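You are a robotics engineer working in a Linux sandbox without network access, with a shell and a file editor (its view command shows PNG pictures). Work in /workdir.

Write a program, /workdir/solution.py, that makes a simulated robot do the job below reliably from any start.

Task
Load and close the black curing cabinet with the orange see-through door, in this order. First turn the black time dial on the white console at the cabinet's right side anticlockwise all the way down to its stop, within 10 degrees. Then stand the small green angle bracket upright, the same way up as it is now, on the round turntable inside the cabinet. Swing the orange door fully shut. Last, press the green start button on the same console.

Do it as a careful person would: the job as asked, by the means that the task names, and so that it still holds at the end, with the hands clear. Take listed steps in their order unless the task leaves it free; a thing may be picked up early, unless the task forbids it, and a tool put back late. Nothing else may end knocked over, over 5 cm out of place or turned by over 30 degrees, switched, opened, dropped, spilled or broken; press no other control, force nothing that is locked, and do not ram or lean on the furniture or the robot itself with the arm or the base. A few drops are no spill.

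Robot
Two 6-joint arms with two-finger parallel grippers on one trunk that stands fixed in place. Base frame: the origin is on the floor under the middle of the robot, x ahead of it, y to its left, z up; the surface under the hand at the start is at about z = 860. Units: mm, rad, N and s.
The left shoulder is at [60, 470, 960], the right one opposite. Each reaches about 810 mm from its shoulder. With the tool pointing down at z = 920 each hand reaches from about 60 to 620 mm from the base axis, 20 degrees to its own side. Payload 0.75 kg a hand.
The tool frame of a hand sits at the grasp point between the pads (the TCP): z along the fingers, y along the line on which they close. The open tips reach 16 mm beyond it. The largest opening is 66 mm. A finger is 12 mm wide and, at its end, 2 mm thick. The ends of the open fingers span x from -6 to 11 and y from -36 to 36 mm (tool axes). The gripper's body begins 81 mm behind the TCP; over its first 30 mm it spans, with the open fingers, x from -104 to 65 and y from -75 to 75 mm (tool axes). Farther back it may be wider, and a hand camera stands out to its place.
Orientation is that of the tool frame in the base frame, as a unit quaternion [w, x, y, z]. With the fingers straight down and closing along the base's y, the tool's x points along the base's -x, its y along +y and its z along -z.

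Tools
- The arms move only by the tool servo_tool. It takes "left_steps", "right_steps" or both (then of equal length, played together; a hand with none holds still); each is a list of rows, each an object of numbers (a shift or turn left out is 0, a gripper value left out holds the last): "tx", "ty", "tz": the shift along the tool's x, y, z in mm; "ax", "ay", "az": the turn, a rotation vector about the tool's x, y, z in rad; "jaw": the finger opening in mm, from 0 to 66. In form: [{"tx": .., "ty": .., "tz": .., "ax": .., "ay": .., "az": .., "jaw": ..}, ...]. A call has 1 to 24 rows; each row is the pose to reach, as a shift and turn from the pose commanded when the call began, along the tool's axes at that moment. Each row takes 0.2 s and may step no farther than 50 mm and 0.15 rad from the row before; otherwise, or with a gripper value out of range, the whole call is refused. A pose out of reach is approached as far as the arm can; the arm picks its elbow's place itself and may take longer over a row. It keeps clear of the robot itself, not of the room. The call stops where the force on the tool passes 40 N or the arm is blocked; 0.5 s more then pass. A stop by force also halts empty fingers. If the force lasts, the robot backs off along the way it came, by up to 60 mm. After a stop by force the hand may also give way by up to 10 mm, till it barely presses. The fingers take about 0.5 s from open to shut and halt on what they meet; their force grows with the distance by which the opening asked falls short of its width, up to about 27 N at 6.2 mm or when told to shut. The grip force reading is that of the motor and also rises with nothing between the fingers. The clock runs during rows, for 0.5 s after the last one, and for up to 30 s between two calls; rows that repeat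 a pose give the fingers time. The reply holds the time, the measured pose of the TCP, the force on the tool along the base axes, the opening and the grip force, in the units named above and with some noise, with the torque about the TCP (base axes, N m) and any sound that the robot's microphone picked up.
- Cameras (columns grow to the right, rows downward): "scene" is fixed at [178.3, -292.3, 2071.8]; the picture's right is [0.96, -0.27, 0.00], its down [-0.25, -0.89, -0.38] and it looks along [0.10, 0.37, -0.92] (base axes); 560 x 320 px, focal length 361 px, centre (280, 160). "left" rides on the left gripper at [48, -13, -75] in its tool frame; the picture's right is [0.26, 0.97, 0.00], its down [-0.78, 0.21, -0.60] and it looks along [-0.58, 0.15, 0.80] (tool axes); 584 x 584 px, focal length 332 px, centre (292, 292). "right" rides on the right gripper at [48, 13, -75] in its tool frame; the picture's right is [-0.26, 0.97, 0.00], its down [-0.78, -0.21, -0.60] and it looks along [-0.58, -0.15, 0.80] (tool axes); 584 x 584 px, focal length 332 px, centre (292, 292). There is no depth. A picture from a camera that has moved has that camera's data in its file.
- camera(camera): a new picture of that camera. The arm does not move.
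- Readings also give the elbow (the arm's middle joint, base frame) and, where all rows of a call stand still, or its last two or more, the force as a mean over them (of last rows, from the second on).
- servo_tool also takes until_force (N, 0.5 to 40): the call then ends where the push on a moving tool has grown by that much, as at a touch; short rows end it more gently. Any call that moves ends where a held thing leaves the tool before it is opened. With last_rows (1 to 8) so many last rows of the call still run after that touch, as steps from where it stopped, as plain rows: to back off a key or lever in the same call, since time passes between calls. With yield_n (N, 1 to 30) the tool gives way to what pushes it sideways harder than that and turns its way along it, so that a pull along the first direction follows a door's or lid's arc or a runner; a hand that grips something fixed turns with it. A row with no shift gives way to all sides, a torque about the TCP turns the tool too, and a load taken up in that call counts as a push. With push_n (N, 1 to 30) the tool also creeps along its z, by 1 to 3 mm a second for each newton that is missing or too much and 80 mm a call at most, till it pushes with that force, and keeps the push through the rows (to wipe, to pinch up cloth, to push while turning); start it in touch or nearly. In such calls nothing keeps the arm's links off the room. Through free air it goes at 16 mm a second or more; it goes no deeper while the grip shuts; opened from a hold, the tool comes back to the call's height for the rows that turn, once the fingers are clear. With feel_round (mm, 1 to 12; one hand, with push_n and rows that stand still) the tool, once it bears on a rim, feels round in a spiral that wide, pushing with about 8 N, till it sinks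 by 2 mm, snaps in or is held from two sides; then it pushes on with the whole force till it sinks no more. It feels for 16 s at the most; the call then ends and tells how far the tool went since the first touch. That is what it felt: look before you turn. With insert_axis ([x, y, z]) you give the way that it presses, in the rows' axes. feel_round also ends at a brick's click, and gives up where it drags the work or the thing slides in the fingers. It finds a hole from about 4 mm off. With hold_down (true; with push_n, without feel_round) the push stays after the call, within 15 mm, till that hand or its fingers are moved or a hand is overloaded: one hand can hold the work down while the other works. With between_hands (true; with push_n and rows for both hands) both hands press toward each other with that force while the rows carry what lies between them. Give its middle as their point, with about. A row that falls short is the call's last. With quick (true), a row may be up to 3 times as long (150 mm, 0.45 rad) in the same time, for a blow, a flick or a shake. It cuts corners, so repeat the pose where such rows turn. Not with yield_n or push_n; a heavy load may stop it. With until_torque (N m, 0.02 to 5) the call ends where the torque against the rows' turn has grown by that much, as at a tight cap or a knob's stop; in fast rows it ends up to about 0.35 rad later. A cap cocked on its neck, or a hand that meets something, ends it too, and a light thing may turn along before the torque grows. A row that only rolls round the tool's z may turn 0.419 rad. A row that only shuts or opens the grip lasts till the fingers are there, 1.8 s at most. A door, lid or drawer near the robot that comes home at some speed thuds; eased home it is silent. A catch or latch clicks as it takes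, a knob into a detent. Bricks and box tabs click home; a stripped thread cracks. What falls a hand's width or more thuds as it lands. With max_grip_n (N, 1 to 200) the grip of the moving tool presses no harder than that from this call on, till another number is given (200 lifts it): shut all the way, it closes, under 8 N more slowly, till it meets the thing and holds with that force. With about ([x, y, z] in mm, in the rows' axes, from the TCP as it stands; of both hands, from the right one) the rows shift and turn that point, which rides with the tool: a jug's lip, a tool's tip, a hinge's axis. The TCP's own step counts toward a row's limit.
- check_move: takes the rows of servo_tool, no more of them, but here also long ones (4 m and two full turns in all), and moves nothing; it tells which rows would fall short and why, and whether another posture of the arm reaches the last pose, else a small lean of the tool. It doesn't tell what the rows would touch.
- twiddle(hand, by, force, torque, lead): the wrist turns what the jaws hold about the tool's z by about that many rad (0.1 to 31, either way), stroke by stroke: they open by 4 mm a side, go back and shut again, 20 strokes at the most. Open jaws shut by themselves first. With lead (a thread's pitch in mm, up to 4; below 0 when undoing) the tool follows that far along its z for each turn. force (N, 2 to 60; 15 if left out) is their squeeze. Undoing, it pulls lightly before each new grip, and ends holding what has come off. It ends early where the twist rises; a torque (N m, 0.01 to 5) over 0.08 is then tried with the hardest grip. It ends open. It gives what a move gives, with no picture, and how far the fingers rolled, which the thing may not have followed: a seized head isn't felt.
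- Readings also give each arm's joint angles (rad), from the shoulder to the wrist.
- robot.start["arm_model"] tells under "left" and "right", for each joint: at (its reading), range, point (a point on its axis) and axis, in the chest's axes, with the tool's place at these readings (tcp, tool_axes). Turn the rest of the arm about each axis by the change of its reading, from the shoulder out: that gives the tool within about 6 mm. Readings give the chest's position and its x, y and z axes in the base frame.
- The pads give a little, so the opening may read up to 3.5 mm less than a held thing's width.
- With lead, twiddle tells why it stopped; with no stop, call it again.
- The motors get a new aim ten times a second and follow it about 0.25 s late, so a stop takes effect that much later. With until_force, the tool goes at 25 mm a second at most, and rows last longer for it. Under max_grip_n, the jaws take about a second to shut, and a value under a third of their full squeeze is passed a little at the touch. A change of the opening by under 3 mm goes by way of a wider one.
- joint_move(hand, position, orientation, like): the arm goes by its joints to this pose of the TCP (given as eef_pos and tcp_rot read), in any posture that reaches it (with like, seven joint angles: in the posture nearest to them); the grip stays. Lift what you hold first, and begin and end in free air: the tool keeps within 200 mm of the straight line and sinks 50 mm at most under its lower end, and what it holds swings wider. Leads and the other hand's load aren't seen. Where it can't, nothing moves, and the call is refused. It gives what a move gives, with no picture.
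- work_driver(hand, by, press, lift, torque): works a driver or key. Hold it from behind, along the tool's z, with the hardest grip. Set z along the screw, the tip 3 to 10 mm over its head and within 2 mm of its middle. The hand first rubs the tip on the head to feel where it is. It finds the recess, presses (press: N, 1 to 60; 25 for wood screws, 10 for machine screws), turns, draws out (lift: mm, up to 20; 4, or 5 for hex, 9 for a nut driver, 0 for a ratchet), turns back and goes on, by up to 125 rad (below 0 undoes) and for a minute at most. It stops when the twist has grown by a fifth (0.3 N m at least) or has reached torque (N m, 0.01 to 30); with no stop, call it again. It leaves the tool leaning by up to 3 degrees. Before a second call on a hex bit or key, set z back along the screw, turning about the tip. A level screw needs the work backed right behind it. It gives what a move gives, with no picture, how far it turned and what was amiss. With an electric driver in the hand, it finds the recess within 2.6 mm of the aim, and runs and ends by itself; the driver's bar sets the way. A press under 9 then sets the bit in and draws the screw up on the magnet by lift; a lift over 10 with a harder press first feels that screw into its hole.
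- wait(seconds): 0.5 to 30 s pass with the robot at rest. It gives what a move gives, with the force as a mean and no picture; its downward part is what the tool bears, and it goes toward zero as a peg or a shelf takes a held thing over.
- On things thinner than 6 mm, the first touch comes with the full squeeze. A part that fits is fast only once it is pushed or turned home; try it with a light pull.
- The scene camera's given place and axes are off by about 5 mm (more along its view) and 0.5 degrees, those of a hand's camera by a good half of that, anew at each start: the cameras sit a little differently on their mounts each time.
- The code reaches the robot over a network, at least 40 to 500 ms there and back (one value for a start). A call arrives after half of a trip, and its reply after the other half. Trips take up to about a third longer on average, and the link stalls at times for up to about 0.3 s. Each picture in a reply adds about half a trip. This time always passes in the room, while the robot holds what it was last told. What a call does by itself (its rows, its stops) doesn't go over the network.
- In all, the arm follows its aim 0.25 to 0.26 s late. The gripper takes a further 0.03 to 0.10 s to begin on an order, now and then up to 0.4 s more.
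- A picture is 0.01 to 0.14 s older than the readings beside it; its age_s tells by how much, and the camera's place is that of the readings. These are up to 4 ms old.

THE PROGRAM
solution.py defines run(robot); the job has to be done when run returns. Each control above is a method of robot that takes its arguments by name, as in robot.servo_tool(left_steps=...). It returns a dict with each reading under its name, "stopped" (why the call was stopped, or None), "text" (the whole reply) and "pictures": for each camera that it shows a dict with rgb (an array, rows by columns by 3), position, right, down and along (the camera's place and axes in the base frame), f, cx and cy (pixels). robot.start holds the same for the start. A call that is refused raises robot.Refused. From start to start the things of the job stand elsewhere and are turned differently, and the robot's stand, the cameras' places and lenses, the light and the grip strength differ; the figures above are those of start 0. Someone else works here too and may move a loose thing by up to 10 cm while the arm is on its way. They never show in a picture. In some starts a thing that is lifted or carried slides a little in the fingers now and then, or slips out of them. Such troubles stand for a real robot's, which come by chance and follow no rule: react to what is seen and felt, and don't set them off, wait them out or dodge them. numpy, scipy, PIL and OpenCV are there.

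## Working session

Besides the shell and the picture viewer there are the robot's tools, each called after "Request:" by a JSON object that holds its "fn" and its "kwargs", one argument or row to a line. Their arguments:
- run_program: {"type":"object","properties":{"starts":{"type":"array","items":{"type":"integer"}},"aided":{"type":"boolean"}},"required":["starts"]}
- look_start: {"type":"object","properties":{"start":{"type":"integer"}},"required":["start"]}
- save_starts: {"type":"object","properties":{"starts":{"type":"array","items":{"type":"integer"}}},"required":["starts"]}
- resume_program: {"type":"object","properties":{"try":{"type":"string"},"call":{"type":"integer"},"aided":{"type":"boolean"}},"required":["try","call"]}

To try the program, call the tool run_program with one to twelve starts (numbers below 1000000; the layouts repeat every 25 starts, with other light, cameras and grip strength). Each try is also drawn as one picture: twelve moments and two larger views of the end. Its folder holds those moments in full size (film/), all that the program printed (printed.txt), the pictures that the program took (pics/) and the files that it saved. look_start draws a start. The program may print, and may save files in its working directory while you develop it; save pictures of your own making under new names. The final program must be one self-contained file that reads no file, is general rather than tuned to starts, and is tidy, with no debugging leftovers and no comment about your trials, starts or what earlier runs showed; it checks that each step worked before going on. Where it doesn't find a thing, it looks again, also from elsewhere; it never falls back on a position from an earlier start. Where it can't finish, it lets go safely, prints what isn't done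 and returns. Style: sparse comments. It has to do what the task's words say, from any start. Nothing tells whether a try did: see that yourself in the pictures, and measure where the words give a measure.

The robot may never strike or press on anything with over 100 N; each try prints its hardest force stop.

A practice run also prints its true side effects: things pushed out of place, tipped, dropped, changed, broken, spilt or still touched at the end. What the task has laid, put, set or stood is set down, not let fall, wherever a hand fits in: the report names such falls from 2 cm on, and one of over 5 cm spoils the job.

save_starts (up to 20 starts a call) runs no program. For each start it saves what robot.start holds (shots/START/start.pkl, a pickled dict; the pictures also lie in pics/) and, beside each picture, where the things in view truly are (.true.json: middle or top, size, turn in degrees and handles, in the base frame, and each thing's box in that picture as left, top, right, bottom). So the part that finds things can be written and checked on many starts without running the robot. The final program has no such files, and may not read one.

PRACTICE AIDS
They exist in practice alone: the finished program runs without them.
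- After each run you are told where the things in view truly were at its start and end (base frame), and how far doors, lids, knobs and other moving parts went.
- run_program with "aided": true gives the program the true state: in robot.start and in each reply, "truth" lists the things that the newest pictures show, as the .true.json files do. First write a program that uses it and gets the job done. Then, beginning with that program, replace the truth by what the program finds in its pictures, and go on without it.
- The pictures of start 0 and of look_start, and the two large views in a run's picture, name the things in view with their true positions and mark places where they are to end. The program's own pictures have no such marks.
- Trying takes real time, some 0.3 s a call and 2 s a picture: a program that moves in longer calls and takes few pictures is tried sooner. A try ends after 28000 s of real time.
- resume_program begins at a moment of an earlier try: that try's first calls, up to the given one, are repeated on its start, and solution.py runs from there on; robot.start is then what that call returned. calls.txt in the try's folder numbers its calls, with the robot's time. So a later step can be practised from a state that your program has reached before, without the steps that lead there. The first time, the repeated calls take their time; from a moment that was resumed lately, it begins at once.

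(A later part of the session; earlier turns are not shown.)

View /tmp/bad.png

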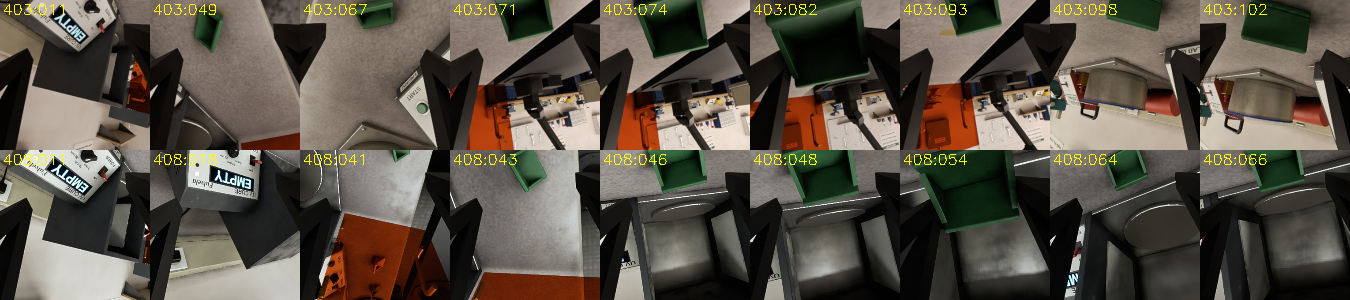

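Request:
{"fn": "run_program", "kwargs": {
  "starts": [501,504,510,511,515,517,518,519,520,521,523,524]
}}

```text
start 501: the program ran to its end; ended at 186 s after 118 calls; force stops 0; side effects: none; picture: runs/027_start501/film.png
truly, at the start (base frame, mm): curing cabinet time dial middle [534.0, -260.0, 925.0], turned to 100.0 degrees (shut 0.0, open 100.0); resin bracket middle [439.0, -224.0, 878.0], turned -24.0 degrees; curing cabinet door middle [386.0, 96.0, 991.0], turned to 100.0 degrees (shut 0.0, open 105.0); curing cabinet start button middle [538.0, -327.0, 921.0], slid to -0.0 (shut 0.0, open 3.0); resin bracket middle [427.0, 350.0, 878.0], turned -88.0 degrees; filament spool middle [405.0, 620.0, 885.0], turned -90.0 degrees; filament dryer lid middle [627.0, 515.0, 951.0], turned to -0.0 degrees (shut 0.0, open 92.0); curing cabinet power switch middle [536.0, -193.0, 931.0], turned to 44.0 degrees (shut 0.0, open 44.0); filament printer stop button middle [507.0, 767.0, 927.0], slid to -0.0 (shut 0.0, open 3.0); resin bracket middle [427.0, 170.0, 878.0], turned -95.0 degrees; filament printer start button middle [507.0, 830.0, 927.0], slid to -0.0 (shut 0.0, open 3.0)
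truly, at the end (base frame, mm): curing cabinet time dial middle [534.0, -260.0, 925.0], turned to -0.0 degrees (shut 0.0, open 100.0); curing cabinet door middle [509.0, -44.0, 991.0], turned to -0.0 degrees (shut 0.0, open 105.0); curing cabinet start button middle [538.0, -327.0, 921.0], slid to -0.0 (shut 0.0, open 3.0); filament spool middle [405.0, 620.0, 885.0], turned -90.0 degrees; resin bracket middle [427.0, 350.0, 878.0], turned -88.0 degrees
truly, parts that move: curing cabinet time dial turns from 0 (shut) to 100 (open) degrees: 100 at the start, -0 to 100 on the way, -0 at the end; curing cabinet door turns from 0 (shut) to 105 (open) degrees: 100 at the start, -0 to 100 on the way, -0 at the end; curing cabinet start button slides from 0 (shut) to 3 (open) mm: -0 at the start, -0 to 1.9 on the way, -0 at the end; filament dryer lid turns from 0 (shut) to 92 (open) degrees: -0 at the start, -0 to -0 on the way, -0 at the end; curing cabinet power switch turns from 0 (shut) to 44 (open) degrees: 44 at the start, 44 to 44 on the way, 44 at the end; filament printer stop button slides from 0 (shut) to 3 (open) mm: -0 at the start, -0 to -0 on the way, -0 at the end; filament printer start button slides from 0 (shut) to 3 (open) mm: -0 at the start, -0 to -0 on the way, -0 at the end; vacuum chamber lid turns from 0 (shut) to 92 (open) degrees: -0 at the start, -0 to -0 on the way, -0 at the end

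start 504: the program ran to its end; ended at 218 s after 153 calls; force stops 0; side effects: none; picture: runs/027_start504/film.png
truly, at the start (base frame, mm): curing cabinet time dial middle [534.0, -310.0, 925.0], turned to 100.0 degrees (shut 0.0, open 100.0); resin bracket middle [366.0, -395.0, 878.0], turned 58.0 degrees; curing cabinet door middle [386.0, 46.0, 991.0], turned to 100.0 degrees (shut 0.0, open 105.0); curing cabinet start button middle [538.0, -377.0, 921.0], slid to -0.0 (shut 0.0, open 3.0); filament spool middle [405.0, 570.0, 885.0], turned -90.0 degrees; filament dryer lid middle [627.0, 465.0, 951.0], turned to -0.0 degrees (shut 0.0, open 92.0); curing cabinet power switch middle [536.0, -243.0, 931.0], turned to 44.0 degrees (shut 0.0, open 44.0); filament printer stop button middle [507.0, 717.0, 927.0], slid to -0.0 (shut 0.0, open 3.0); filament printer start button middle [507.0, 780.0, 927.0], slid to -0.0 (shut 0.0, open 3.0); resin bracket middle [395.0, 164.0, 878.0], turned -88.0 degrees; resin bracket middle [395.0, -16.0, 878.0], turned -95.0 degrees; vacuum chamber lid middle [621.0, -670.0, 977.0], turned to -0.0 degrees (shut 0.0, open 92.0)
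truly, at the end (base frame, mm): curing cabinet time dial middle [534.0, -310.0, 925.0], turned to -0.0 degrees (shut 0.0, open 100.0); curing cabinet door middle [509.0, -94.0, 991.0], turned to -0.0 degrees (shut 0.0, open 105.0); curing cabinet start button middle [538.0, -377.0, 921.0], slid to -0.0 (shut 0.0, open 3.0); filament spool middle [405.0, 570.0, 885.0], turned -90.0 degrees
truly, parts that move: curing cabinet time dial turns from 0 (shut) to 100 (open) degrees: 100 at the start, -0 to 100 on the way, -0 at the end; curing cabinet door turns from 0 (shut) to 105 (open) degrees: 100 at the start, -0 to 100 on the way, -0 at the end; curing cabinet start button slides from 0 (shut) to 3 (open) mm: -0 at the start, -0 to 2.4 on the way, -0 at the end; filament dryer lid turns from 0 (shut) to 92 (open) degrees: -0 at the start, -0 to -0 on the way, -0 at the end; curing cabinet power switch turns from 0 (shut) to 44 (open) degrees: 44 at the start, 44 to 44 on the way, 44 at the end; filament printer stop button slides from 0 (shut) to 3 (open) mm: -0 at the start, -0 to -0 on the way, -0 at the end; filament printer start button slides from 0 (shut) to 3 (open) mm: -0 at the start, -0 to -0 on the way, -0 at the end; vacuum chamber lid turns from 0 (shut) to 92 (open) degrees: -0 at the start, -0 to -0 on the way, -0 at the end

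start 510: the program ran to its end; ended at 150 s after 100 calls; force stops 0; side effects: none; picture: runs/027_start510/film.png
truly, at the start (base frame, mm): curing cabinet time dial middle [484.0, -210.0, 925.0], turned to 100.0 degrees (shut 0.0, open 100.0); resin bracket middle [369.0, -230.0, 878.0], turned -162.0 degrees; curing cabinet door middle [336.0, 146.0, 991.0], turned to 100.0 degrees (shut 0.0, open 105.0); curing cabinet start button middle [488.0, -277.0, 921.0], slid to -0.0 (shut 0.0, open 3.0); filament dryer power switch middle [485.0, 417.0, 920.0], turned to -0.0 degrees (shut 0.0, open 44.0); filament dryer heat dial middle [491.0, 350.0, 921.0], turned to -0.0 degrees (shut 0.0, open 100.0); resin bracket middle [345.0, 443.0, 878.0], turned -88.0 degrees; filament dryer lid middle [577.0, 565.0, 951.0], turned to -0.0 degrees (shut 0.0, open 92.0); filament dryer start button middle [494.0, 283.0, 917.0], slid to -0.0 (shut 0.0, open 3.0); filament spool middle [355.0, 670.0, 885.0], turned -90.0 degrees; resin bracket middle [345.0, 263.0, 878.0], turned -95.0 degrees; vacuum chamber lid middle [571.0, -570.0, 977.0], turned to -0.0 degrees (shut 0.0, open 92.0)
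truly, at the end (base frame, mm): curing cabinet time dial middle [484.0, -210.0, 925.0], turned to -0.0 degrees (shut 0.0, open 100.0); curing cabinet door middle [459.0, 6.0, 991.0], turned to -0.0 degrees (shut 0.0, open 105.0); curing cabinet start button middle [488.0, -277.0, 921.0], slid to -0.0 (shut 0.0, open 3.0); resin bracket middle [345.0, 443.0, 878.0], turned -88.0 degrees; filament dryer power switch middle [485.0, 417.0, 920.0], turned to -0.0 degrees (shut 0.0, open 44.0); filament dryer heat dial middle [491.0, 350.0, 921.0], turned to -0.0 degrees (shut 0.0, open 100.0); filament spool middle [355.0, 670.0, 885.0], turned -90.0 degrees; vacuum chamber lid middle [571.0, -570.0, 977.0], turned to -0.0 degrees (shut 0.0, open 92.0); resin bracket middle [345.0, 263.0, 878.0], turned -95.0 degrees; filament dryer start button middle [494.0, 283.0, 917.0], slid to -0.0 (shut 0.0, open 3.0); vacuum chamber vent dial middle [505.0, -683.0, 931.0], turned to 90.0 degrees (shut 0.0, open 90.0); filament dryer lid middle [577.0, 565.0, 951.0], turned to -0.0 degrees (shut 0.0, open 92.0)
truly, parts that move: curing cabinet time dial turns from 0 (shut) to 100 (open) degrees: 100 at the start, -0 to 100 on the way, -0 at the end; curing cabinet door turns from 0 (shut) to 105 (open) degrees: 100 at the start, -0 to 100 on the way, -0 at the end; curing cabinet start button slides from 0 (shut) to 3 (open) mm: -0 at the start, -0 to 2.4 on the way, -0 at the end; filament dryer power switch turns from 0 (shut) to 44 (open) degrees: -0 at the start, -0 to -0 on the way, -0 at the end; filament dryer heat dial turns from 0 (shut) to 100 (open) degrees: -0 at the start, -0 to -0 on the way, -0 at the end; filament dryer lid turns from 0 (shut) to 92 (open) degrees: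 -0 at the start, -0 to -0 on the way, -0 at the end; filament dryer start button slides from 0 (shut) to 3 (open) mm: -0 at the start, -0 to -0 on the way, -0 at the end; vacuum chamber lid turns from 0 (shut) to 92 (open) degrees: -0 at the start, -0 to -0 on the way, -0 at the end

start 511: the program ran to its end; ended at 159 s after 97 calls; force stops 0; side effects: none; picture: runs/027_start511/film.png
truly, at the start (base frame, mm): curing cabinet time dial middle [534.0, -260.0, 925.0], turned to 100.0 degrees (shut 0.0, open 100.0); resin bracket middle [383.0, -336.0, 878.0], turned -20.0 degrees; curing cabinet door middle [386.0, 96.0, 991.0], turned to 100.0 degrees (shut 0.0, open 105.0); curing cabinet start button middle [538.0, -327.0, 921.0], slid to -0.0 (shut 0.0, open 3.0); resin bracket middle [395.0, 396.0, 878.0], turned -88.0 degrees; filament spool middle [405.0, 620.0, 885.0], turned -90.0 degrees; filament dryer lid middle [627.0, 515.0, 951.0], turned to -0.0 degrees (shut 0.0, open 92.0); filament dryer heat dial middle [541.0, 300.0, 921.0], turned to -0.0 degrees (shut 0.0, open 100.0); resin bracket middle [395.0, 216.0, 878.0], turned -95.0 degrees; filament printer stop button middle [507.0, 767.0, 927.0], slid to -0.0 (shut 0.0, open 3.0); vacuum chamber lid middle [621.0, -620.0, 977.0], turned to -0.0 degrees (shut 0.0, open 92.0)
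truly, at the end (base frame, mm): curing cabinet time dial middle [534.0, -260.0, 925.0], turned to -0.0 degrees (shut 0.0, open 100.0); curing cabinet door middle [509.0, -44.0, 991.0], turned to -0.0 degrees (shut 0.0, open 105.0); resin bracket middle [395.0, 396.0, 878.0], turned -88.0 degrees; filament spool middle [405.0, 620.0, 885.0], turned -90.0 degrees; filament dryer heat dial middle [541.0, 300.0, 921.0], turned to -0.0 degrees (shut 0.0, open 100.0)
truly, parts that move: curing cabinet time dial turns from 0 (shut) to 100 (open) degrees: 100 at the start, -0 to 100 on the way, -0 at the end; curing cabinet door turns from 0 (shut) to 105 (open) degrees: 100 at the start, -0 to 100 on the way, -0 at the end; curing cabinet start button slides from 0 (shut) to 3 (open) mm: -0 at the start, -0 to 1.9 on the way, -0 at the end; filament dryer lid turns from 0 (shut) to 92 (open) degrees: -0 at the start, -0 to -0 on the way, -0 at the end; filament dryer heat dial turns from 0 (shut) to 100 (open) degrees: -0 at the start, -0 to -0 on the way, -0 at the end; filament printer stop button slides from 0 (shut) to 3 (open) mm: -0 at the start, -0 to -0 on the way, -0 at the end; vacuum chamber lid turns from 0 (shut) to 92 (open) degrees: -0 at the start, -0 to -0 on the way, -0 at the end; curing cabinet turntable turns from 0 (shut) to 360 (open) degrees: 0 at the start, 0 to 153 on the way, 153 at the end

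start 515: the program ran to its end; ended at 185 s after 114 calls; force stops 0; side effects: none; picture: runs/027_start515/film.png
truly, at the start (base frame, mm): curing cabinet time dial middle [584.0, -310.0, 925.0], turned to 100.0 degrees (shut 0.0, open 100.0); resin bracket middle [420.0, -235.0, 878.0], turned -54.0 degrees; curing cabinet door middle [436.0, 46.0, 991.0], turned to 100.0 degrees (shut 0.0, open 105.0); curing cabinet start button middle [588.0, -377.0, 921.0], slid to -0.0 (shut 0.0, open 3.0); filament spool middle [455.0, 570.0, 885.0], turned -90.0 degrees; resin bracket middle [445.0, 258.0, 878.0], turned -88.0 degrees; filament dryer lid middle [677.0, 465.0, 951.0], turned to -0.0 degrees (shut 0.0, open 92.0); filament dryer start button middle [594.0, 183.0, 917.0], slid to -0.0 (shut 0.0, open 3.0)
truly, at the end (base frame, mm): curing cabinet time dial middle [584.0, -310.0, 925.0], turned to -0.0 degrees (shut 0.0, open 100.0); curing cabinet door middle [559.0, -94.0, 991.0], turned to -0.0 degrees (shut 0.0, open 105.0); curing cabinet start button middle [588.0, -377.0, 921.0], slid to -0.0 (shut 0.0, open 3.0); filament spool middle [455.0, 570.0, 885.0], turned -90.0 degrees; resin bracket middle [445.0, 258.0, 878.0], turned -88.0 degrees
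truly, parts that move: curing cabinet time dial turns from 0 (shut) to 100 (open) degrees: 100 at the start, -0 to 100 on the way, -0 at the end; curing cabinet door turns from 0 (shut) to 105 (open) degrees: 100 at the start, -0 to 100 on the way, -0 at the end; curing cabinet start button slides from 0 (shut) to 3 (open) mm: -0 at the start, -0 to 1.9 on the way, -0 at the end; filament dryer lid turns from 0 (shut) to 92 (open) degrees: -0 at the start, -0 to -0 on the way, -0 at the end; filament dryer start button slides from 0 (shut) to 3 (open) mm: -0 at the start, -0 to -0 on the way, -0 at the end; curing cabinet power switch turns from 0 (shut) to 44 (open) degrees: 44 at the start, 44 to 44 on the way, 44 at the end; vacuum chamber lid turns from 0 (shut) to 92 (open) degrees: -0 at the start, -0 to -0 on the way, -0 at the end; curing cabinet turntable turns from 0 (shut) to 360 (open) degrees: 0 at the start, -2.8 to 150.2 on the way, 150.2 at the end

start 517: the program ran to its end; ended at 143 s after 94 calls; force stops 0; side effects: none; picture: runs/027_start517/film.png
truly, at the start (base frame, mm): curing cabinet time dial middle [534.0, -260.0, 925.0], turned to 100.0 degrees (shut 0.0, open 100.0); resin bracket middle [410.0, -341.0, 878.0], turned 21.0 degrees; curing cabinet door middle [386.0, 96.0, 991.0], turned to 100.0 degrees (shut 0.0, open 105.0); curing cabinet start button middle [538.0, -327.0, 921.0], slid to -0.0 (shut 0.0, open 3.0); resin bracket middle [362.0, 350.0, 878.0], turned -88.0 degrees; filament spool middle [405.0, 620.0, 885.0], turned -90.0 degrees; filament dryer lid middle [627.0, 515.0, 951.0], turned to -0.0 degrees (shut 0.0, open 92.0); filament dryer start button middle [544.0, 233.0, 917.0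], slid to -0.0 (shut 0.0, open 3.0); vacuum chamber lid middle [621.0, -620.0, 977.0], turned to -0.0 degrees (shut 0.0, open 92.0); resin bracket middle [362.0, 170.0, 878.0], turned -95.0 degrees
truly, at the end (base frame, mm): curing cabinet time dial middle [534.0, -260.0, 925.0], turned to -0.0 degrees (shut 0.0, open 100.0); curing cabinet door middle [509.0, -44.0, 991.0], turned to -0.0 degrees (shut 0.0, open 105.0); curing cabinet start button middle [538.0, -327.0, 921.0], slid to -0.0 (shut 0.0, open 3.0); resin bracket middle [362.0, 350.0, 878.0], turned -88.0 degrees; filament spool middle [405.0, 620.0, 885.0], turned -90.0 degrees
truly, parts that move: curing cabinet time dial turns from 0 (shut) to 100 (open) degrees: 100 at the start, -0 to 100 on the way, -0 at the end; curing cabinet door turns from 0 (shut) to 105 (open) degrees: 100 at the start, -0 to 100 on the way, -0 at the end; curing cabinet start button slides from 0 (shut) to 3 (open) mm: -0 at the start, -0 to 2.1 on the way, -0 at the end; filament dryer lid turns from 0 (shut) to 92 (open) degrees: -0 at the start, -0 to -0 on the way, -0 at the end; filament dryer start button slides from 0 (shut) to 3 (open) mm: -0 at the start, -0 to -0 on the way, -0 at the end; vacuum chamber lid turns from 0 (shut) to 92 (open) degrees: -0 at the start, -0 to -0 on the way, -0 at the end; curing cabinet power switch turns from 0 (shut) to 44 (open) degrees: 44 at the start, 44 to 44 on the way, 44 at the end; vacuum chamber vent dial turns from 0 (shut) to 90 (open) degrees: 90 at the start, 90 to 90 on the way, 90 at the end

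start 518: the program ran to its end; ended at 164 s after 119 calls; force stops 0; side effects: none; picture: runs/027_start518/film.png
truly, at the start (base frame, mm): curing cabinet time dial middle [484.0, -210.0, 925.0], turned to 100.0 degrees (shut 0.0, open 100.0); resin bracket middle [393.0, -207.0, 878.0], turned 176.0 degrees; curing cabinet turntable plate top [580.0, 10.0, 882.0], turned -90.0 degrees; curing cabinet door middle [336.0, 146.0, 991.0], turned to 100.0 degrees (shut 0.0, open 105.0); curing cabinet start button middle [488.0, -277.0, 921.0], slid to -0.0 (shut 0.0, open 3.0); vacuum chamber lid middle [571.0, -570.0, 977.0], turned to -0.0 degrees (shut 0.0, open 92.0); filament dryer start button middle [494.0, 283.0, 917.0], slid to -0.0 (shut 0.0, open 3.0); curing cabinet turntable middle [580.0, 10.0, 878.0], turned to 0.0 degrees (shut 0.0, open 360.0); filament dryer heat dial middle [491.0, 350.0, 921.0], turned to -0.0 degrees (shut 0.0, open 100.0); vacuum chamber vent dial middle [505.0, -683.0, 931.0], turned to 90.0 degrees (shut 0.0, open 90.0); resin bracket middle [416.0, 400.0, 878.0], turned -88.0 degrees; filament dryer power switch middle [485.0, 417.0, 920.0], turned to -0.0 degrees (shut 0.0, open 44.0)
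truly, at the end (base frame, mm): curing cabinet time dial middle [484.0, -210.0, 925.0], turned to -0.0 degrees (shut 0.0, open 100.0); curing cabinet turntable plate top [580.0, 10.0, 882.0], turned 61.0 degrees; curing cabinet door middle [459.0, 6.0, 991.0], turned to -0.0 degrees (shut 0.0, open 105.0); curing cabinet start button middle [488.0, -277.0, 921.0], slid to -0.0 (shut 0.0, open 3.0); filament dryer power switch middle [485.0, 417.0, 920.0], turned to -0.0 degrees (shut 0.0, open 44.0); resin bracket middle [416.0, 400.0, 878.0], turned -88.0 degrees; filament dryer heat dial middle [491.0, 350.0, 921.0], turned to -0.0 degrees (shut 0.0, open 100.0); filament spool middle [355.0, 670.0, 885.0], turned -90.0 degrees; vacuum chamber lid middle [571.0, -570.0, 977.0], turned to -0.0 degrees (shut 0.0, open 92.0); filament dryer start button middle [494.0, 283.0, 917.0], slid to -0.0 (shut 0.0, open 3.0); filament dryer lid middle [577.0, 565.0, 951.0], turned to -0.0 degrees (shut 0.0, open 92.0); vacuum chamber vent dial middle [505.0, -683.0, 931.0], turned to 90.0 degrees (shut 0.0, open 90.0)
truly, parts that move: curing cabinet time dial turns from 0 (shut) to 100 (open) degrees: 100 at the start, -0 to 100 on the way, -0 at the end; curing cabinet door turns from 0 (shut) to 105 (open) degrees: 100 at the start, -0 to 100 on the way, -0 at the end; curing cabinet start button slides from 0 (shut) to 3 (open) mm: -0 at the start, -0 to 1.9 on the way, -0 at the end; vacuum chamber lid turns from 0 (shut) to 92 (open) degrees: -0 at the start, -0 to -0 on the way, -0 at the end; filament dryer start button slides from 0 (shut) to 3 (open) mm: -0 at the start, -0 to -0 on the way, -0 at the end; curing cabinet turntable turns from 0 (shut) to 360 (open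) degrees: 0 at the start, -2.2 to 128.6 on the way, 128.6 at the end; filament dryer heat dial turns from 0 (shut) to 100 (open) degrees: -0 at the start, -0 to -0 on the way, -0 at the end; vacuum chamber vent dial turns from 0 (shut) to 90 (open) degrees: 90 at the start, 90 to 90 on the way, 90 at the end

start 519: the program ran to its end; ended at 174 s after 101 calls; force stops 0; side effects: none; picture: runs/027_start519/film.png
truly, at the start (base frame, mm): curing cabinet time dial middle [484.0, -310.0, 925.0], turned to 100.0 degrees (shut 0.0, open 100.0); resin bracket middle [405.0, -205.0, 878.0], turned -72.0 degrees; curing cabinet door middle [336.0, 46.0, 991.0], turned to 100.0 degrees (shut 0.0, open 105.0); curing cabinet start button middle [488.0, -377.0, 921.0], slid to -0.0 (shut 0.0, open 3.0); filament spool middle [355.0, 570.0, 885.0], turned -90.0 degrees; resin bracket middle [345.0, 401.0, 878.0], turned -88.0 degrees; filament dryer lid middle [577.0, 465.0, 951.0], turned to -0.0 degrees (shut 0.0, open 92.0); vacuum chamber lid middle [571.0, -670.0, 977.0], turned to -0.0 degrees (shut 0.0, open 92.0); filament dryer heat dial middle [491.0, 250.0, 921.0], turned to -0.0 degrees (shut 0.0, open 100.0); resin bracket middle [345.0, 221.0, 878.0], turned -95.0 degrees
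truly, at the end (base frame, mm): curing cabinet time dial middle [484.0, -310.0, 925.0], turned to -0.0 degrees (shut 0.0, open 100.0); curing cabinet door middle [459.0, -94.0, 991.0], turned to -0.0 degrees (shut 0.0, open 105.0); curing cabinet start button middle [488.0, -377.0, 921.0], slid to -0.0 (shut 0.0, open 3.0); filament spool middle [355.0, 570.0, 885.0], turned -90.0 degrees; resin bracket middle [345.0, 401.0, 878.0], turned -88.0 degrees; filament dryer lid middle [577.0, 465.0, 951.0], turned to -0.0 degrees (shut 0.0, open 92.0); resin bracket middle [345.0, 221.0, 878.0], turned -95.0 degrees; vacuum chamber lid middle [571.0, -670.0, 977.0], turned to -0.0 degrees (shut 0.0, open 92.0); filament dryer heat dial middle [491.0, 250.0, 921.0], turned to -0.0 degrees (shut 0.0, open 100.0)
truly, parts that move: curing cabinet time dial turns from 0 (shut) to 100 (open) degrees: 100 at the start, -0 to 100 on the way, -0 at the end; curing cabinet door turns from 0 (shut) to 105 (open) degrees: 100 at the start, -0 to 100 on the way, -0 at the end; curing cabinet start button slides from 0 (shut) to 3 (open) mm: -0 at the start, -0 to 1.9 on the way, -0 at the end; filament dryer lid turns from 0 (shut) to 92 (open) degrees: -0 at the start, -0 to -0 on the way, -0 at the end; vacuum chamber lid turns from 0 (shut) to 92 (open) degrees: -0 at the start, -0 to -0 on the way, -0 at the end; filament dryer heat dial turns from 0 (shut) to 100 (open) degrees: -0 at the start, -0 to -0 on the way, -0 at the end; curing cabinet turntable turns from 0 (shut) to 360 (open) degrees: 0 at the start, -0.7 to 152.6 on the way, 152.6 at the end; curing cabinet power switch turns from 0 (shut) to 44 (open) degrees: 44 at the start, 44 to 44 on the way, 44 at the end

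start 520: the program ran to its end; ended at 148 s after 99 calls; force stops 0; side effects: none; picture: runs/027_start520/film.png
truly, at the start (base frame, mm): curing cabinet time dial middle [534.0, -260.0, 925.0], turned to 100.0 degrees (shut 0.0, open 100.0); resin bracket middle [390.0, -294.0, 878.0], turned 98.0 degrees; curing cabinet door middle [386.0, 96.0, 991.0], turned to 100.0 degrees (shut 0.0, open 105.0); curing cabinet start button middle [538.0, -327.0, 921.0], slid to -0.0 (shut 0.0, open 3.0); resin bracket middle [395.0, 404.0, 878.0], turned -88.0 degrees; filament spool middle [405.0, 620.0, 885.0], turned -90.0 degrees; filament dryer lid middle [627.0, 515.0, 951.0], turned to -0.0 degrees (shut 0.0, open 92.0); curing cabinet power switch middle [536.0, -193.0, 931.0], turned to 44.0 degrees (shut 0.0, open 44.0); filament dryer heat dial middle [541.0, 300.0, 921.0], turned to -0.0 degrees (shut 0.0, open 100.0); filament dryer start button middle [544.0, 233.0, 917.0], slid to -0.0 (shut 0.0, open 3.0); resin bracket middle [395.0, 224.0, 878.0], turned -95.0 degrees; curing cabinet turntable middle [630.0, -40.0, 878.0], turned to 0.0 degrees (shut 0.0, open 360.0)
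truly, at the end (base frame, mm): curing cabinet time dial middle [534.0, -260.0, 925.0], turned to -0.0 degrees (shut 0.0, open 100.0); curing cabinet door middle [509.0, -44.0, 991.0], turned to -0.0 degrees (shut 0.0, open 105.0); resin bracket middle [395.0, 404.0, 878.0], turned -88.0 degrees; filament spool middle [405.0, 620.0, 885.0], turned -90.0 degrees; resin bracket middle [395.0, 224.0, 878.0], turned -95.0 degrees; filament dryer heat dial middle [541.0, 300.0, 921.0], turned to -0.0 degrees (shut 0.0, open 100.0)
truly, parts that move: curing cabinet time dial turns from 0 (shut) to 100 (open) degrees: 100 at the start, -0 to 100 on the way, -0 at the end; curing cabinet door turns from 0 (shut) to 105 (open) degrees: 100 at the start, -0 to 100 on the way, -0 at the end; curing cabinet start button slides from 0 (shut) to 3 (open) mm: -0 at the start, -0 to 2.7 on the way, -0 at the end; filament dryer lid turns from 0 (shut) to 92 (open) degrees: -0 at the start, -0 to -0 on the way, -0 at the end; curing cabinet power switch turns from 0 (shut) to 44 (open) degrees: 44 at the start, 44 to 44 on the way, 44 at the end; filament dryer heat dial turns from 0 (shut) to 100 (open) degrees: -0 at the start, -0 to -0 on the way, -0 at the end; filament dryer start button slides from 0 (shut) to 3 (open) mm: -0 at the start, -0 to -0 on the way, -0 at the end; curing cabinet turntable turns from 0 (shut) to 360 (open) degrees: 0 at the start, 0 to 154.1 on the way, 154.1 at the end

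start 521: the program ran to its end; ended at 416 s after 239 calls; force stops 1, the hardest at 40 N; side effects: none; picture: runs/027_start521/film.png
truly, at the start (base frame, mm): curing cabinet time dial middle [634.0, -60.0, 925.0], turned to 100.0 degrees (shut 0.0, open 100.0); resin bracket middle [547.0, -330.0, 878.0], turned 142.0 degrees; curing cabinet turntable plate top [730.0, 160.0, 882.0], turned -90.0 degrees; curing cabinet door middle [486.0, 296.0, 991.0], turned to 100.0 degrees (shut 0.0, open 105.0); curing cabinet start button middle [638.0, -127.0, 921.0], slid to -0.0 (shut 0.0, open 3.0); silicone mould middle [500.0, -740.0, 879.0], turned -85.0 degrees; silicone mould middle [500.0, -630.0, 879.0], turned -90.0 degrees; vacuum chamber pump switch middle [613.0, -625.0, 925.0], turned to -0.0 degrees (shut 0.0, open 44.0); resin bracket middle [495.0, 244.0, 878.0], turned -95.0 degrees; vacuum chamber vent dial middle [655.0, -533.0, 931.0], turned to 90.0 degrees (shut 0.0, open 90.0); curing cabinet power switch middle [636.0, 7.0, 931.0], turned to 44.0 degrees (shut 0.0, open 44.0); motor mount middle [495.0, -1060.0, 870.0], turned -88.0 degrees
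truly, at the end (base frame, mm): curing cabinet time dial middle [634.0, -60.0, 925.0], turned to 2.3 degrees (shut 0.0, open 100.0); curing cabinet door middle [609.0, 156.0, 991.0], turned to -0.0 degrees (shut 0.0, open 105.0); curing cabinet start button middle [638.0, -127.0, 921.0], slid to -0.0 (shut 0.0, open 3.0); resin bracket middle [495.0, 424.0, 878.0], turned -88.0 degrees; silicone mould middle [500.0, -630.0, 879.0], turned -90.0 degrees
truly, parts that move: curing cabinet time dial turns from 0 (shut) to 100 (open) degrees: 100 at the start, -0 to 100 on the way, 2.3 at the end; curing cabinet door turns from 0 (shut) to 105 (open) degrees: 100 at the start, -0 to 100 on the way, -0 at the end; curing cabinet start button slides from 0 (shut) to 3 (open) mm: -0 at the start, -0 to 3 on the way, -0 at the end; vacuum chamber pump switch turns from 0 (shut) to 44 (open) degrees: -0 at the start, -0 to -0 on the way, -0 at the end; vacuum chamber vent dial turns from 0 (shut) to 90 (open) degrees: 90 at the start, 90 to 90 on the way, 90 at the end; curing cabinet power switch turns from 0 (shut) to 44 (open) degrees: 44 at the start, 44 to 44 on the way, 44 at the end; vacuum chamber lid turns from 0 (shut) to 92 (open) degrees: -0 at the start, -0 to -0 on the way, -0 at the end; curing cabinet turntable turns from 0 (shut) to 360 (open) degrees: 0 at the start, -0.5 to 152.5 on the way, 152.5 at the end
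Trying again: the right arm stopped in row 13 (right hand): the force on the tool passed its limit at 40 N (the readings are from after the stop); the commanded pose is now the measured one.

start 523: the program ran to its end; ended at 206 s after 120 calls; force stops 1, the hardest at 40 N; side effects: none; picture: runs/027_start523/film.png
truly, at the start (base frame, mm): curing cabinet time dial middle [534.0, -260.0, 925.0], turned to 100.0 degrees (shut 0.0, open 100.0); resin bracket middle [430.0, -382.0, 878.0], turned 143.0 degrees; curing cabinet door middle [386.0, 96.0, 991.0], turned to 100.0 degrees (shut 0.0, open 105.0); curing cabinet start button middle [538.0, -327.0, 921.0], slid to -0.0 (shut 0.0, open 3.0); filament dryer power switch middle [535.0, 367.0, 920.0], turned to -0.0 degrees (shut 0.0, open 44.0); filament spool middle [405.0, 620.0, 885.0], turned -90.0 degrees; resin bracket middle [483.0, 350.0, 878.0], turned -88.0 degrees; filament dryer lid middle [627.0, 515.0, 951.0], turned to -0.0 degrees (shut 0.0, open 92.0); filament dryer heat dial middle [541.0, 300.0, 921.0], turned to -0.0 degrees (shut 0.0, open 100.0); filament dryer start button middle [544.0, 233.0, 917.0], slid to -0.0 (shut 0.0, open 3.0); resin bracket middle [483.0, 170.0, 878.0], turned -95.0 degrees; vacuum chamber lid middle [621.0, -620.0, 977.0], turned to -0.0 degrees (shut 0.0, open 92.0); filament printer start button middle [507.0, 830.0, 927.0], slid to -0.0 (shut 0.0, open 3.0)
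truly, at the end (base frame, mm): curing cabinet time dial middle [534.0, -260.0, 925.0], turned to -0.0 degrees (shut 0.0, open 100.0); curing cabinet door middle [509.0, -44.0, 991.0], turned to -0.0 degrees (shut 0.0, open 105.0); filament spool middle [405.0, 620.0, 885.0], turned -90.0 degrees; filament dryer power switch middle [535.0, 367.0, 920.0], turned to -0.0 degrees (shut 0.0, open 44.0); resin bracket middle [483.0, 350.0, 878.0], turned -88.0 degrees
truly, parts that move: curing cabinet time dial turns from 0 (shut) to 100 (open) degrees: 100 at the start, -0 to 100 on the way, -0 at the end; curing cabinet door turns from 0 (shut) to 105 (open) degrees: 100 at the start, -0 to 100 on the way, -0 at the end; curing cabinet start button slides from 0 (shut) to 3 (open) mm: -0 at the start, -0 to 2.6 on the way, -0 at the end; filament dryer power switch turns from 0 (shut) to 44 (open) degrees: -0 at the start, -0 to -0 on the way, -0 at the end; filament dryer lid turns from 0 (shut) to 92 (open) degrees: -0 at the start, -0 to -0 on the way, -0 at the end; filament dryer heat dial turns from 0 (shut) to 100 (open) degrees: -0 at the start, -0 to -0 on the way, -0 at the end; filament dryer start button slides from 0 (shut) to 3 (open) mm: -0 at the start, -0 to -0 on the way, -0 at the end; vacuum chamber lid turns from 0 (shut) to 92 (open) degrees: -0 at the start, -0 to -0 on the way, -0 at the end
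Trying again: the right arm stopped in row 2 (right hand): the force on the tool passed its limit at 40 N (the readings are from after the stop); the commanded pose is now the measured one.

start 524: the program ran to its end; ended at 218 s after 168 calls; force stops 0; side effects: none; picture: runs/027_start524/film.png
truly, at the start (base frame, mm): curing cabinet time dial middle [534.0, -260.0, 925.0], turned to 100.0 degrees (shut 0.0, open 100.0); resin bracket middle [381.0, -329.0, 878.0], turned 114.0 degrees; curing cabinet door middle [386.0, 96.0, 991.0], turned to 100.0 degrees (shut 0.0, open 105.0); curing cabinet start button middle [538.0, -327.0, 921.0], slid to -0.0 (shut 0.0, open 3.0); filament dryer power switch middle [534.0, 367.0, 920.0], turned to -0.0 degrees (shut 0.0, open 44.0); filament spool middle [405.0, 620.0, 885.0], turned -90.0 degrees; filament dryer lid middle [627.0, 515.0, 951.0], turned to -0.0 degrees (shut 0.0, open 92.0); curing cabinet power switch middle [536.0, -193.0, 931.0], turned to 44.0 degrees (shut 0.0, open 44.0); filament dryer heat dial middle [541.0, 300.0, 921.0], turned to -0.0 degrees (shut 0.0, open 100.0); filament dryer start button middle [544.0, 233.0, 917.0], slid to -0.0 (shut 0.0, open 3.0); resin bracket middle [395.0, -12.0, 878.0], turned -95.0 degrees; filament printer stop button middle [507.0, 767.0, 927.0], slid to -0.0 (shut 0.0, open 3.0); resin bracket middle [395.0, 168.0, 878.0], turned -88.0 degrees; filament printer start button middle [507.0, 830.0, 927.0], slid to -0.0 (shut 0.0, open 3.0); curing cabinet turntable middle [630.0, -40.0, 878.0], turned to 0.0 degrees (shut 0.0, open 360.0)
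truly, at the end (base frame, mm): curing cabinet time dial middle [534.0, -260.0, 925.0], turned to -0.0 degrees (shut 0.0, open 100.0); curing cabinet door middle [509.0, -44.0, 991.0], turned to -0.0 degrees (shut 0.0, open 105.0); filament spool middle [405.0, 620.0, 885.0], turned -90.0 degrees; filament dryer power switch middle [534.0, 367.0, 920.0], turned to -0.0 degrees (shut 0.0, open 44.0)
truly, parts that move: curing cabinet time dial turns from 0 (shut) to 100 (open) degrees: 100 at the start, -0 to 100 on the way, -0 at the end; curing cabinet door turns from 0 (shut) to 105 (open) degrees: 100 at the start, -0 to 100 on the way, -0 at the end; curing cabinet start button slides from 0 (shut) to 3 (open) mm: -0 at the start, -0 to 2 on the way, -0 at the end; filament dryer power switch turns from 0 (shut) to 44 (open) degrees: -0 at the start, -0 to -0 on the way, -0 at the end; filament dryer lid turns from 0 (shut) to 92 (open) degrees: -0 at the start, -0 to -0 on the way, -0 at the end; curing cabinet power switch turns from 0 (shut) to 44 (open) degrees: 44 at the start, 44 to 44 on the way, 44 at the end; filament dryer heat dial turns from 0 (shut) to 100 (open) degrees: -0 at the start, -0 to -0 on the way, -0 at the end; filament dryer start button slides from 0 (shut) to 3 (open) mm: -0 at the start, -0 to -0 on the way, -0 at the end
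```

```bash
cd /workdir && ls && python dev/endsheet.py 027 && ls -la /tmp/end_027.png && wc -l solution.py
```

```text
dev
pics
runs
shots
solution.py
src
start0
-rw-r--r-- 1 agent agent 1406025 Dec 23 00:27 /tmp/end_027.png
1447 solution.py
```

View /tmp/end_027.png

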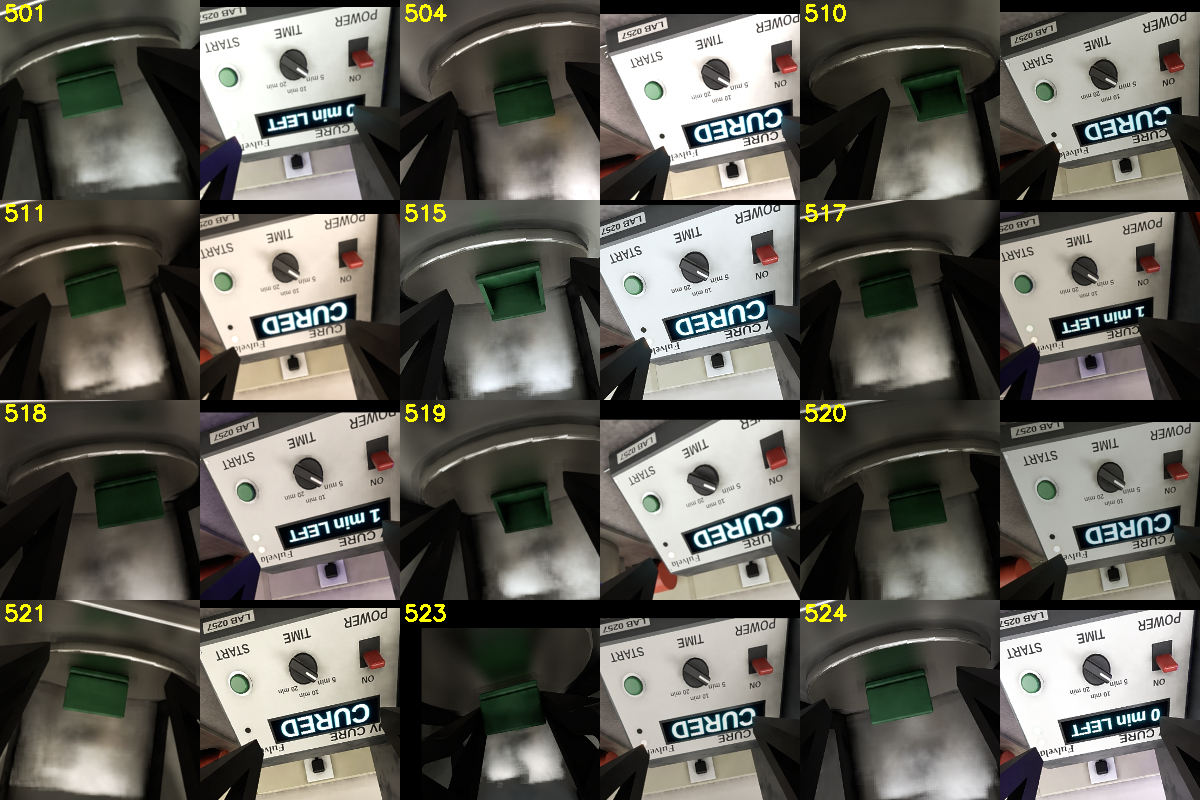

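```bash
cd /workdir && ls runs | tail -30 && cat dev/endsheet.py
```

```text
025_start251
025_start260
025_start265
025_start271
025_start272
025_start279
026_start400
026_start402
026_start403
026_start405
026_start406
026_start407
026_start408
026_start409
026_start412
026_start413
026_start414
026_start416
027_start501
027_start504
027_start510
027_start511
027_start515
027_start517
027_start518
027_start519
027_start520
027_start521
027_start523
027_start524
import sys,glob,json,os; sys.path.insert(0,'/tmp'); sys.path.insert(0,'dev')
from sol import *
from t_plan import truth
tiles=[]
for d in sorted(glob.glob(f'runs/{sys.argv[1]}_*')):
    s=int(d.split('start')[1]); th=truth(s%25)
    D=np.array([t for t in th if t['name']=='curing cabinet time dial'][0]['pivot'])-[0,0,58]
    pics=[p for p in sorted(glob.glob(d+'/pics/*.png')) if 'scene' not in p and '000_' not in p]
    def load(p):
        j=json.load(open(p[:-4]+'.json')); j['rgb']=cv2.imread(p)[...,::-1]
        return View(j,inv(shift(*D))@camera_pose(j))
    def crop(v,place,half):
        c=v.project(np.array(place,float)); r=half*v.scale_at(np.array(place,float))
        M=np.array([[100/r,0,100-c[0]*100/r],[0,100/r,100-c[1]*100/r]]); return cv2.warpAffine(v.rgb,M,(200,200))
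    best=None
    for p in pics:
        v=load(p); place=PLATE+(-15,0,16)
        if norm(v.pose[:3,3]-place)<260 and (tint(crop(v,place,60),'green')>1).mean()>.03: best=crop(v,place,95)
    last=crop(load(pics[-1]),apply(PANEL,(0,30,0)),115)
    t=np.hstack([best if best is not None else np.zeros_like(last),last]); cv2.putText(t,str(s),(4,20),0,.7,(255,255,0),2); tiles.append(t)
while len(tiles)%3: tiles.append(np.zeros_like(tiles[0]))
cv2.imwrite(f'/tmp/end_{sys.argv[1]}.png',np.vstack([np.hstack(tiles[i:i+3]) for i in range(0,len(tiles),3)])[...,::-1])
```

```bash
cd /workdir && for s in 521 523; do echo "== $s"; ls runs/027_start$s runs/027_start$s/film; cat runs/027_start$s/printed.txt; wc -l runs/027_start$s/calls.txt; grep -n -i -E "stop|force" runs/027_start$s/calls.txt | cut -c1-220 | head -30; ls runs/027_start$s/pics/*.png | tr '\n' ' '; done
```

```text
== 521
runs/027_start521:
calls.txt
film
film.png
pics
printed.txt
solution.py

runs/027_start521/film:
00_0s.png
01_24s.png
02_40s.png
03_65s.png
04_92s.png
05_121s.png
06_146s.png
07_184s.png
08_233s.png
09_293s.png
10_347s.png
11_416s.png
Trying again: the right arm stopped in row 13 (right hand): the force on the tool passed its limit at 40 N (the readings are from after the stop); the commanded pose is now the measured one.
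239 runs/027_start521/calls.txt
runs/027_start521/pics/000_left.png runs/027_start521/pics/000_right.png runs/027_start521/pics/000_scene.png runs/027_start521/pics/009_right.png runs/027_start521/pics/012_right.png runs/027_start521/pics/014_right.png runs/027_start521/pics/017_right.png runs/027_start521/pics/019_right.png runs/027_start521/pics/021_right.png runs/027_start521/pics/044_right.png runs/027_start521/pics/057_right.png runs/027_start521/pics/069_right.png runs/027_start521/pics/073_left.png runs/027_start521/pics/076_left.png runs/027_start521/pics/078_left.png runs/027_start521/pics/082_right.png runs/027_start521/pics/085_right.png runs/027_start521/pics/088_right.png runs/027_start521/pics/098_right.png runs/027_start521/pics/108_right.png runs/027_start521/pics/111_right.png runs/027_start521/pics/113_right.png runs/027_start521/pics/119_right.png runs/027_start521/pics/128_right.png runs/027_start521/pics/133_left.png runs/027_start521/pics/136_left.png runs/027_start521/pics/138_left.png runs/027_start521/pics/140_left.png runs/027_start521/pics/143_left.png runs/027_start521/pics/145_left.png runs/027_start521/pics/148_left.png runs/027_start521/pics/154_left.png runs/027_start521/pics/161_left.png runs/027_start521/pics/163_left.png runs/027_start521/pics/173_left.png runs/027_start521/pics/176_left.png runs/027_start521/pics/178_left.png runs/027_start521/pics/181_left.png runs/027_start521/pics/183_left.png runs/027_start521/pics/185_left.png runs/027_start521/pics/187_left.png runs/027_start521/pics/198_left.png runs/027_start521/pics/201_left.png runs/027_start521/pics/206_left.png runs/027_start521/pics/211_left.png runs/027_start521/pics/220_left.png runs/027_start521/pics/225_right.png runs/027_start521/pics/234_left.png runs/027_start521/pics/238_right.png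 runs/027_start521/pics/241_left.png runs/027_start521/pics/243_left.png runs/027_start521/pics/246_left.png runs/027_start521/pics/252_left.png runs/027_start521/pics/261_left.png runs/027_start521/pics/265_right.png runs/027_start521/pics/277_right.png == 523
runs/027_start523:
calls.txt
film
film.png
pics
printed.txt
solution.py

runs/027_start523/film:
00_0s.png
01_21s.png
02_32s.png
03_56s.png
04_70s.png
05_87s.png
06_99s.png
07_119s.png
08_132s.png
09_157s.png
10_178s.png
11_206s.png
Trying again: the right arm stopped in row 2 (right hand): the force on the tool passed its limit at 40 N (the readings are from after the stop); the commanded pose is now the measured one.
120 runs/027_start523/calls.txt
runs/027_start523/pics/000_left.png runs/027_start523/pics/000_right.png runs/027_start523/pics/000_scene.png runs/027_start523/pics/008_right.png runs/027_start523/pics/011_right.png runs/027_start523/pics/013_right.png runs/027_start523/pics/016_right.png runs/027_start523/pics/018_right.png runs/027_start523/pics/021_right.png runs/027_start523/pics/037_right.png runs/027_start523/pics/040_right.png runs/027_start523/pics/042_right.png runs/027_start523/pics/044_right.png runs/027_start523/pics/047_right.png runs/027_start523/pics/050_right.png runs/027_start523/pics/052_right.png runs/027_start523/pics/059_right.png runs/027_start523/pics/069_right.png runs/027_start523/pics/071_right.png runs/027_start523/pics/077_right.png runs/027_start523/pics/083_right.png runs/027_start523/pics/086_right.png runs/027_start523/pics/099_right.png runs/027_start523/pics/101_right.png runs/027_start523/pics/104_right.png runs/027_start523/pics/106_right.png runs/027_start523/pics/109_right.png runs/027_start523/pics/121_right.png runs/027_start523/pics/128_right.png runs/027_start523/pics/130_right.png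 runs/027_start523/pics/132_right.png runs/027_start523/pics/146_right.png 
```

```bash
cd /workdir && cut -c1-170 runs/027_start523/calls.txt | head -230
```

```text
1 1.0 s joint_move
2 2.7 s servo_tool
3 3.8 s joint_move
4 5.5 s servo_tool
5 7.2 s servo_tool
6 9.1 s servo_tool
7 9.4 s camera
8 12.4 s servo_tool
9 12.8 s camera
10 16.1 s servo_tool
11 16.4 s camera
12 21.2 s servo_tool
13 21.6 s camera
14 23.8 s servo_tool
15 24.1 s camera
16 26.4 s servo_tool
17 26.7 s camera
18 30.0 s servo_tool
19 31.3 s servo_tool
20 32.4 s servo_tool
21 33.5 s servo_tool
22 34.6 s servo_tool
23 36.1 s servo_tool
24 37.4 s servo_tool
25 42.8 s servo_tool
26 45.0 s servo_tool
27 46.1 s joint_move
28 47.6 s servo_tool
29 50.5 s servo_tool
30 50.9 s camera
31 55.9 s servo_tool
32 56.2 s camera
33 58.2 s servo_tool
34 58.5 s camera
35 60.5 s servo_tool
36 60.9 s camera
37 64.0 s servo_tool
38 64.4 s camera
39 69.8 s servo_tool
40 70.2 s camera
41 72.0 s servo_tool
42 72.3 s camera
43 74.0 s servo_tool
44 75.6 s servo_tool
45 77.4 s servo_tool
46 81.9 s servo_tool
47 82.2 s camera
48 83.7 s servo_tool
49 84.8 s servo_tool
50 87.3 s servo_tool
51 88.4 s joint_move
52 89.7 s servo_tool
53 91.8 s servo_tool
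54 92.9 s servo_tool
55 93.2 s camera
56 95.7 s servo_tool
57 96.1 s camera
58 97.8 s servo_tool
59 98.9 s servo_tool
60 100.0 s servo_tool
61 101.0 s servo_tool
62 101.4 s camera
63 103.0 s servo_tool
64 104.7 s servo_tool
65 106.5 s servo_tool
66 108.5 s servo_tool
67 108.9 s camera
68 111.6 s servo_tool
69 112.0 s camera
70 113.7 s servo_tool
71 114.8 s joint_move
72 115.9 s servo_tool
73 118.8 s servo_tool
74 120.0 s joint_move
75 121.3 s servo_tool
76 122.6 s servo_tool
77 124.1 s servo_tool
78 125.2 s servo_tool
79 127.7 s servo_tool
80 128.1 s camera
81 131.5 s servo_tool
82 131.9 s camera
83 134.0 s servo_tool
84 134.4 s camera
85 136.5 s servo_tool
86 136.9 s camera
87 139.6 s servo_tool
88 139.9 s camera
89 143.9 s servo_tool
90 149.0 s servo_tool
91 152.5 s servo_tool
92 156.0 s servo_tool
93 157.1 s joint_move
94 158.9 s servo_tool
95 164.3 s servo_tool
96 168.6 s servo_tool
97 168.9 s camera
98 172.2 s servo_tool
99 174.9 s servo_tool
100 176.0 s joint_move
101 177.9 s servo_tool
102 180.2 s servo_tool
103 180.6 s camera
104 184.1 s servo_tool
105 184.4 s camera
106 185.8 s servo_tool
107 186.2 s camera
108 188.6 s servo_tool
109 189.9 s servo_tool
110 191.3 s servo_tool
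111 192.4 s servo_tool
112 193.7 s servo_tool
113 194.8 s servo_tool
114 195.8 s servo_tool
115 196.9 s servo_tool
116 198.8 s servo_tool
117 200.0 s joint_move
118 201.6 s servo_tool
119 202.0 s camera
120 206.1 s servo_tool
```

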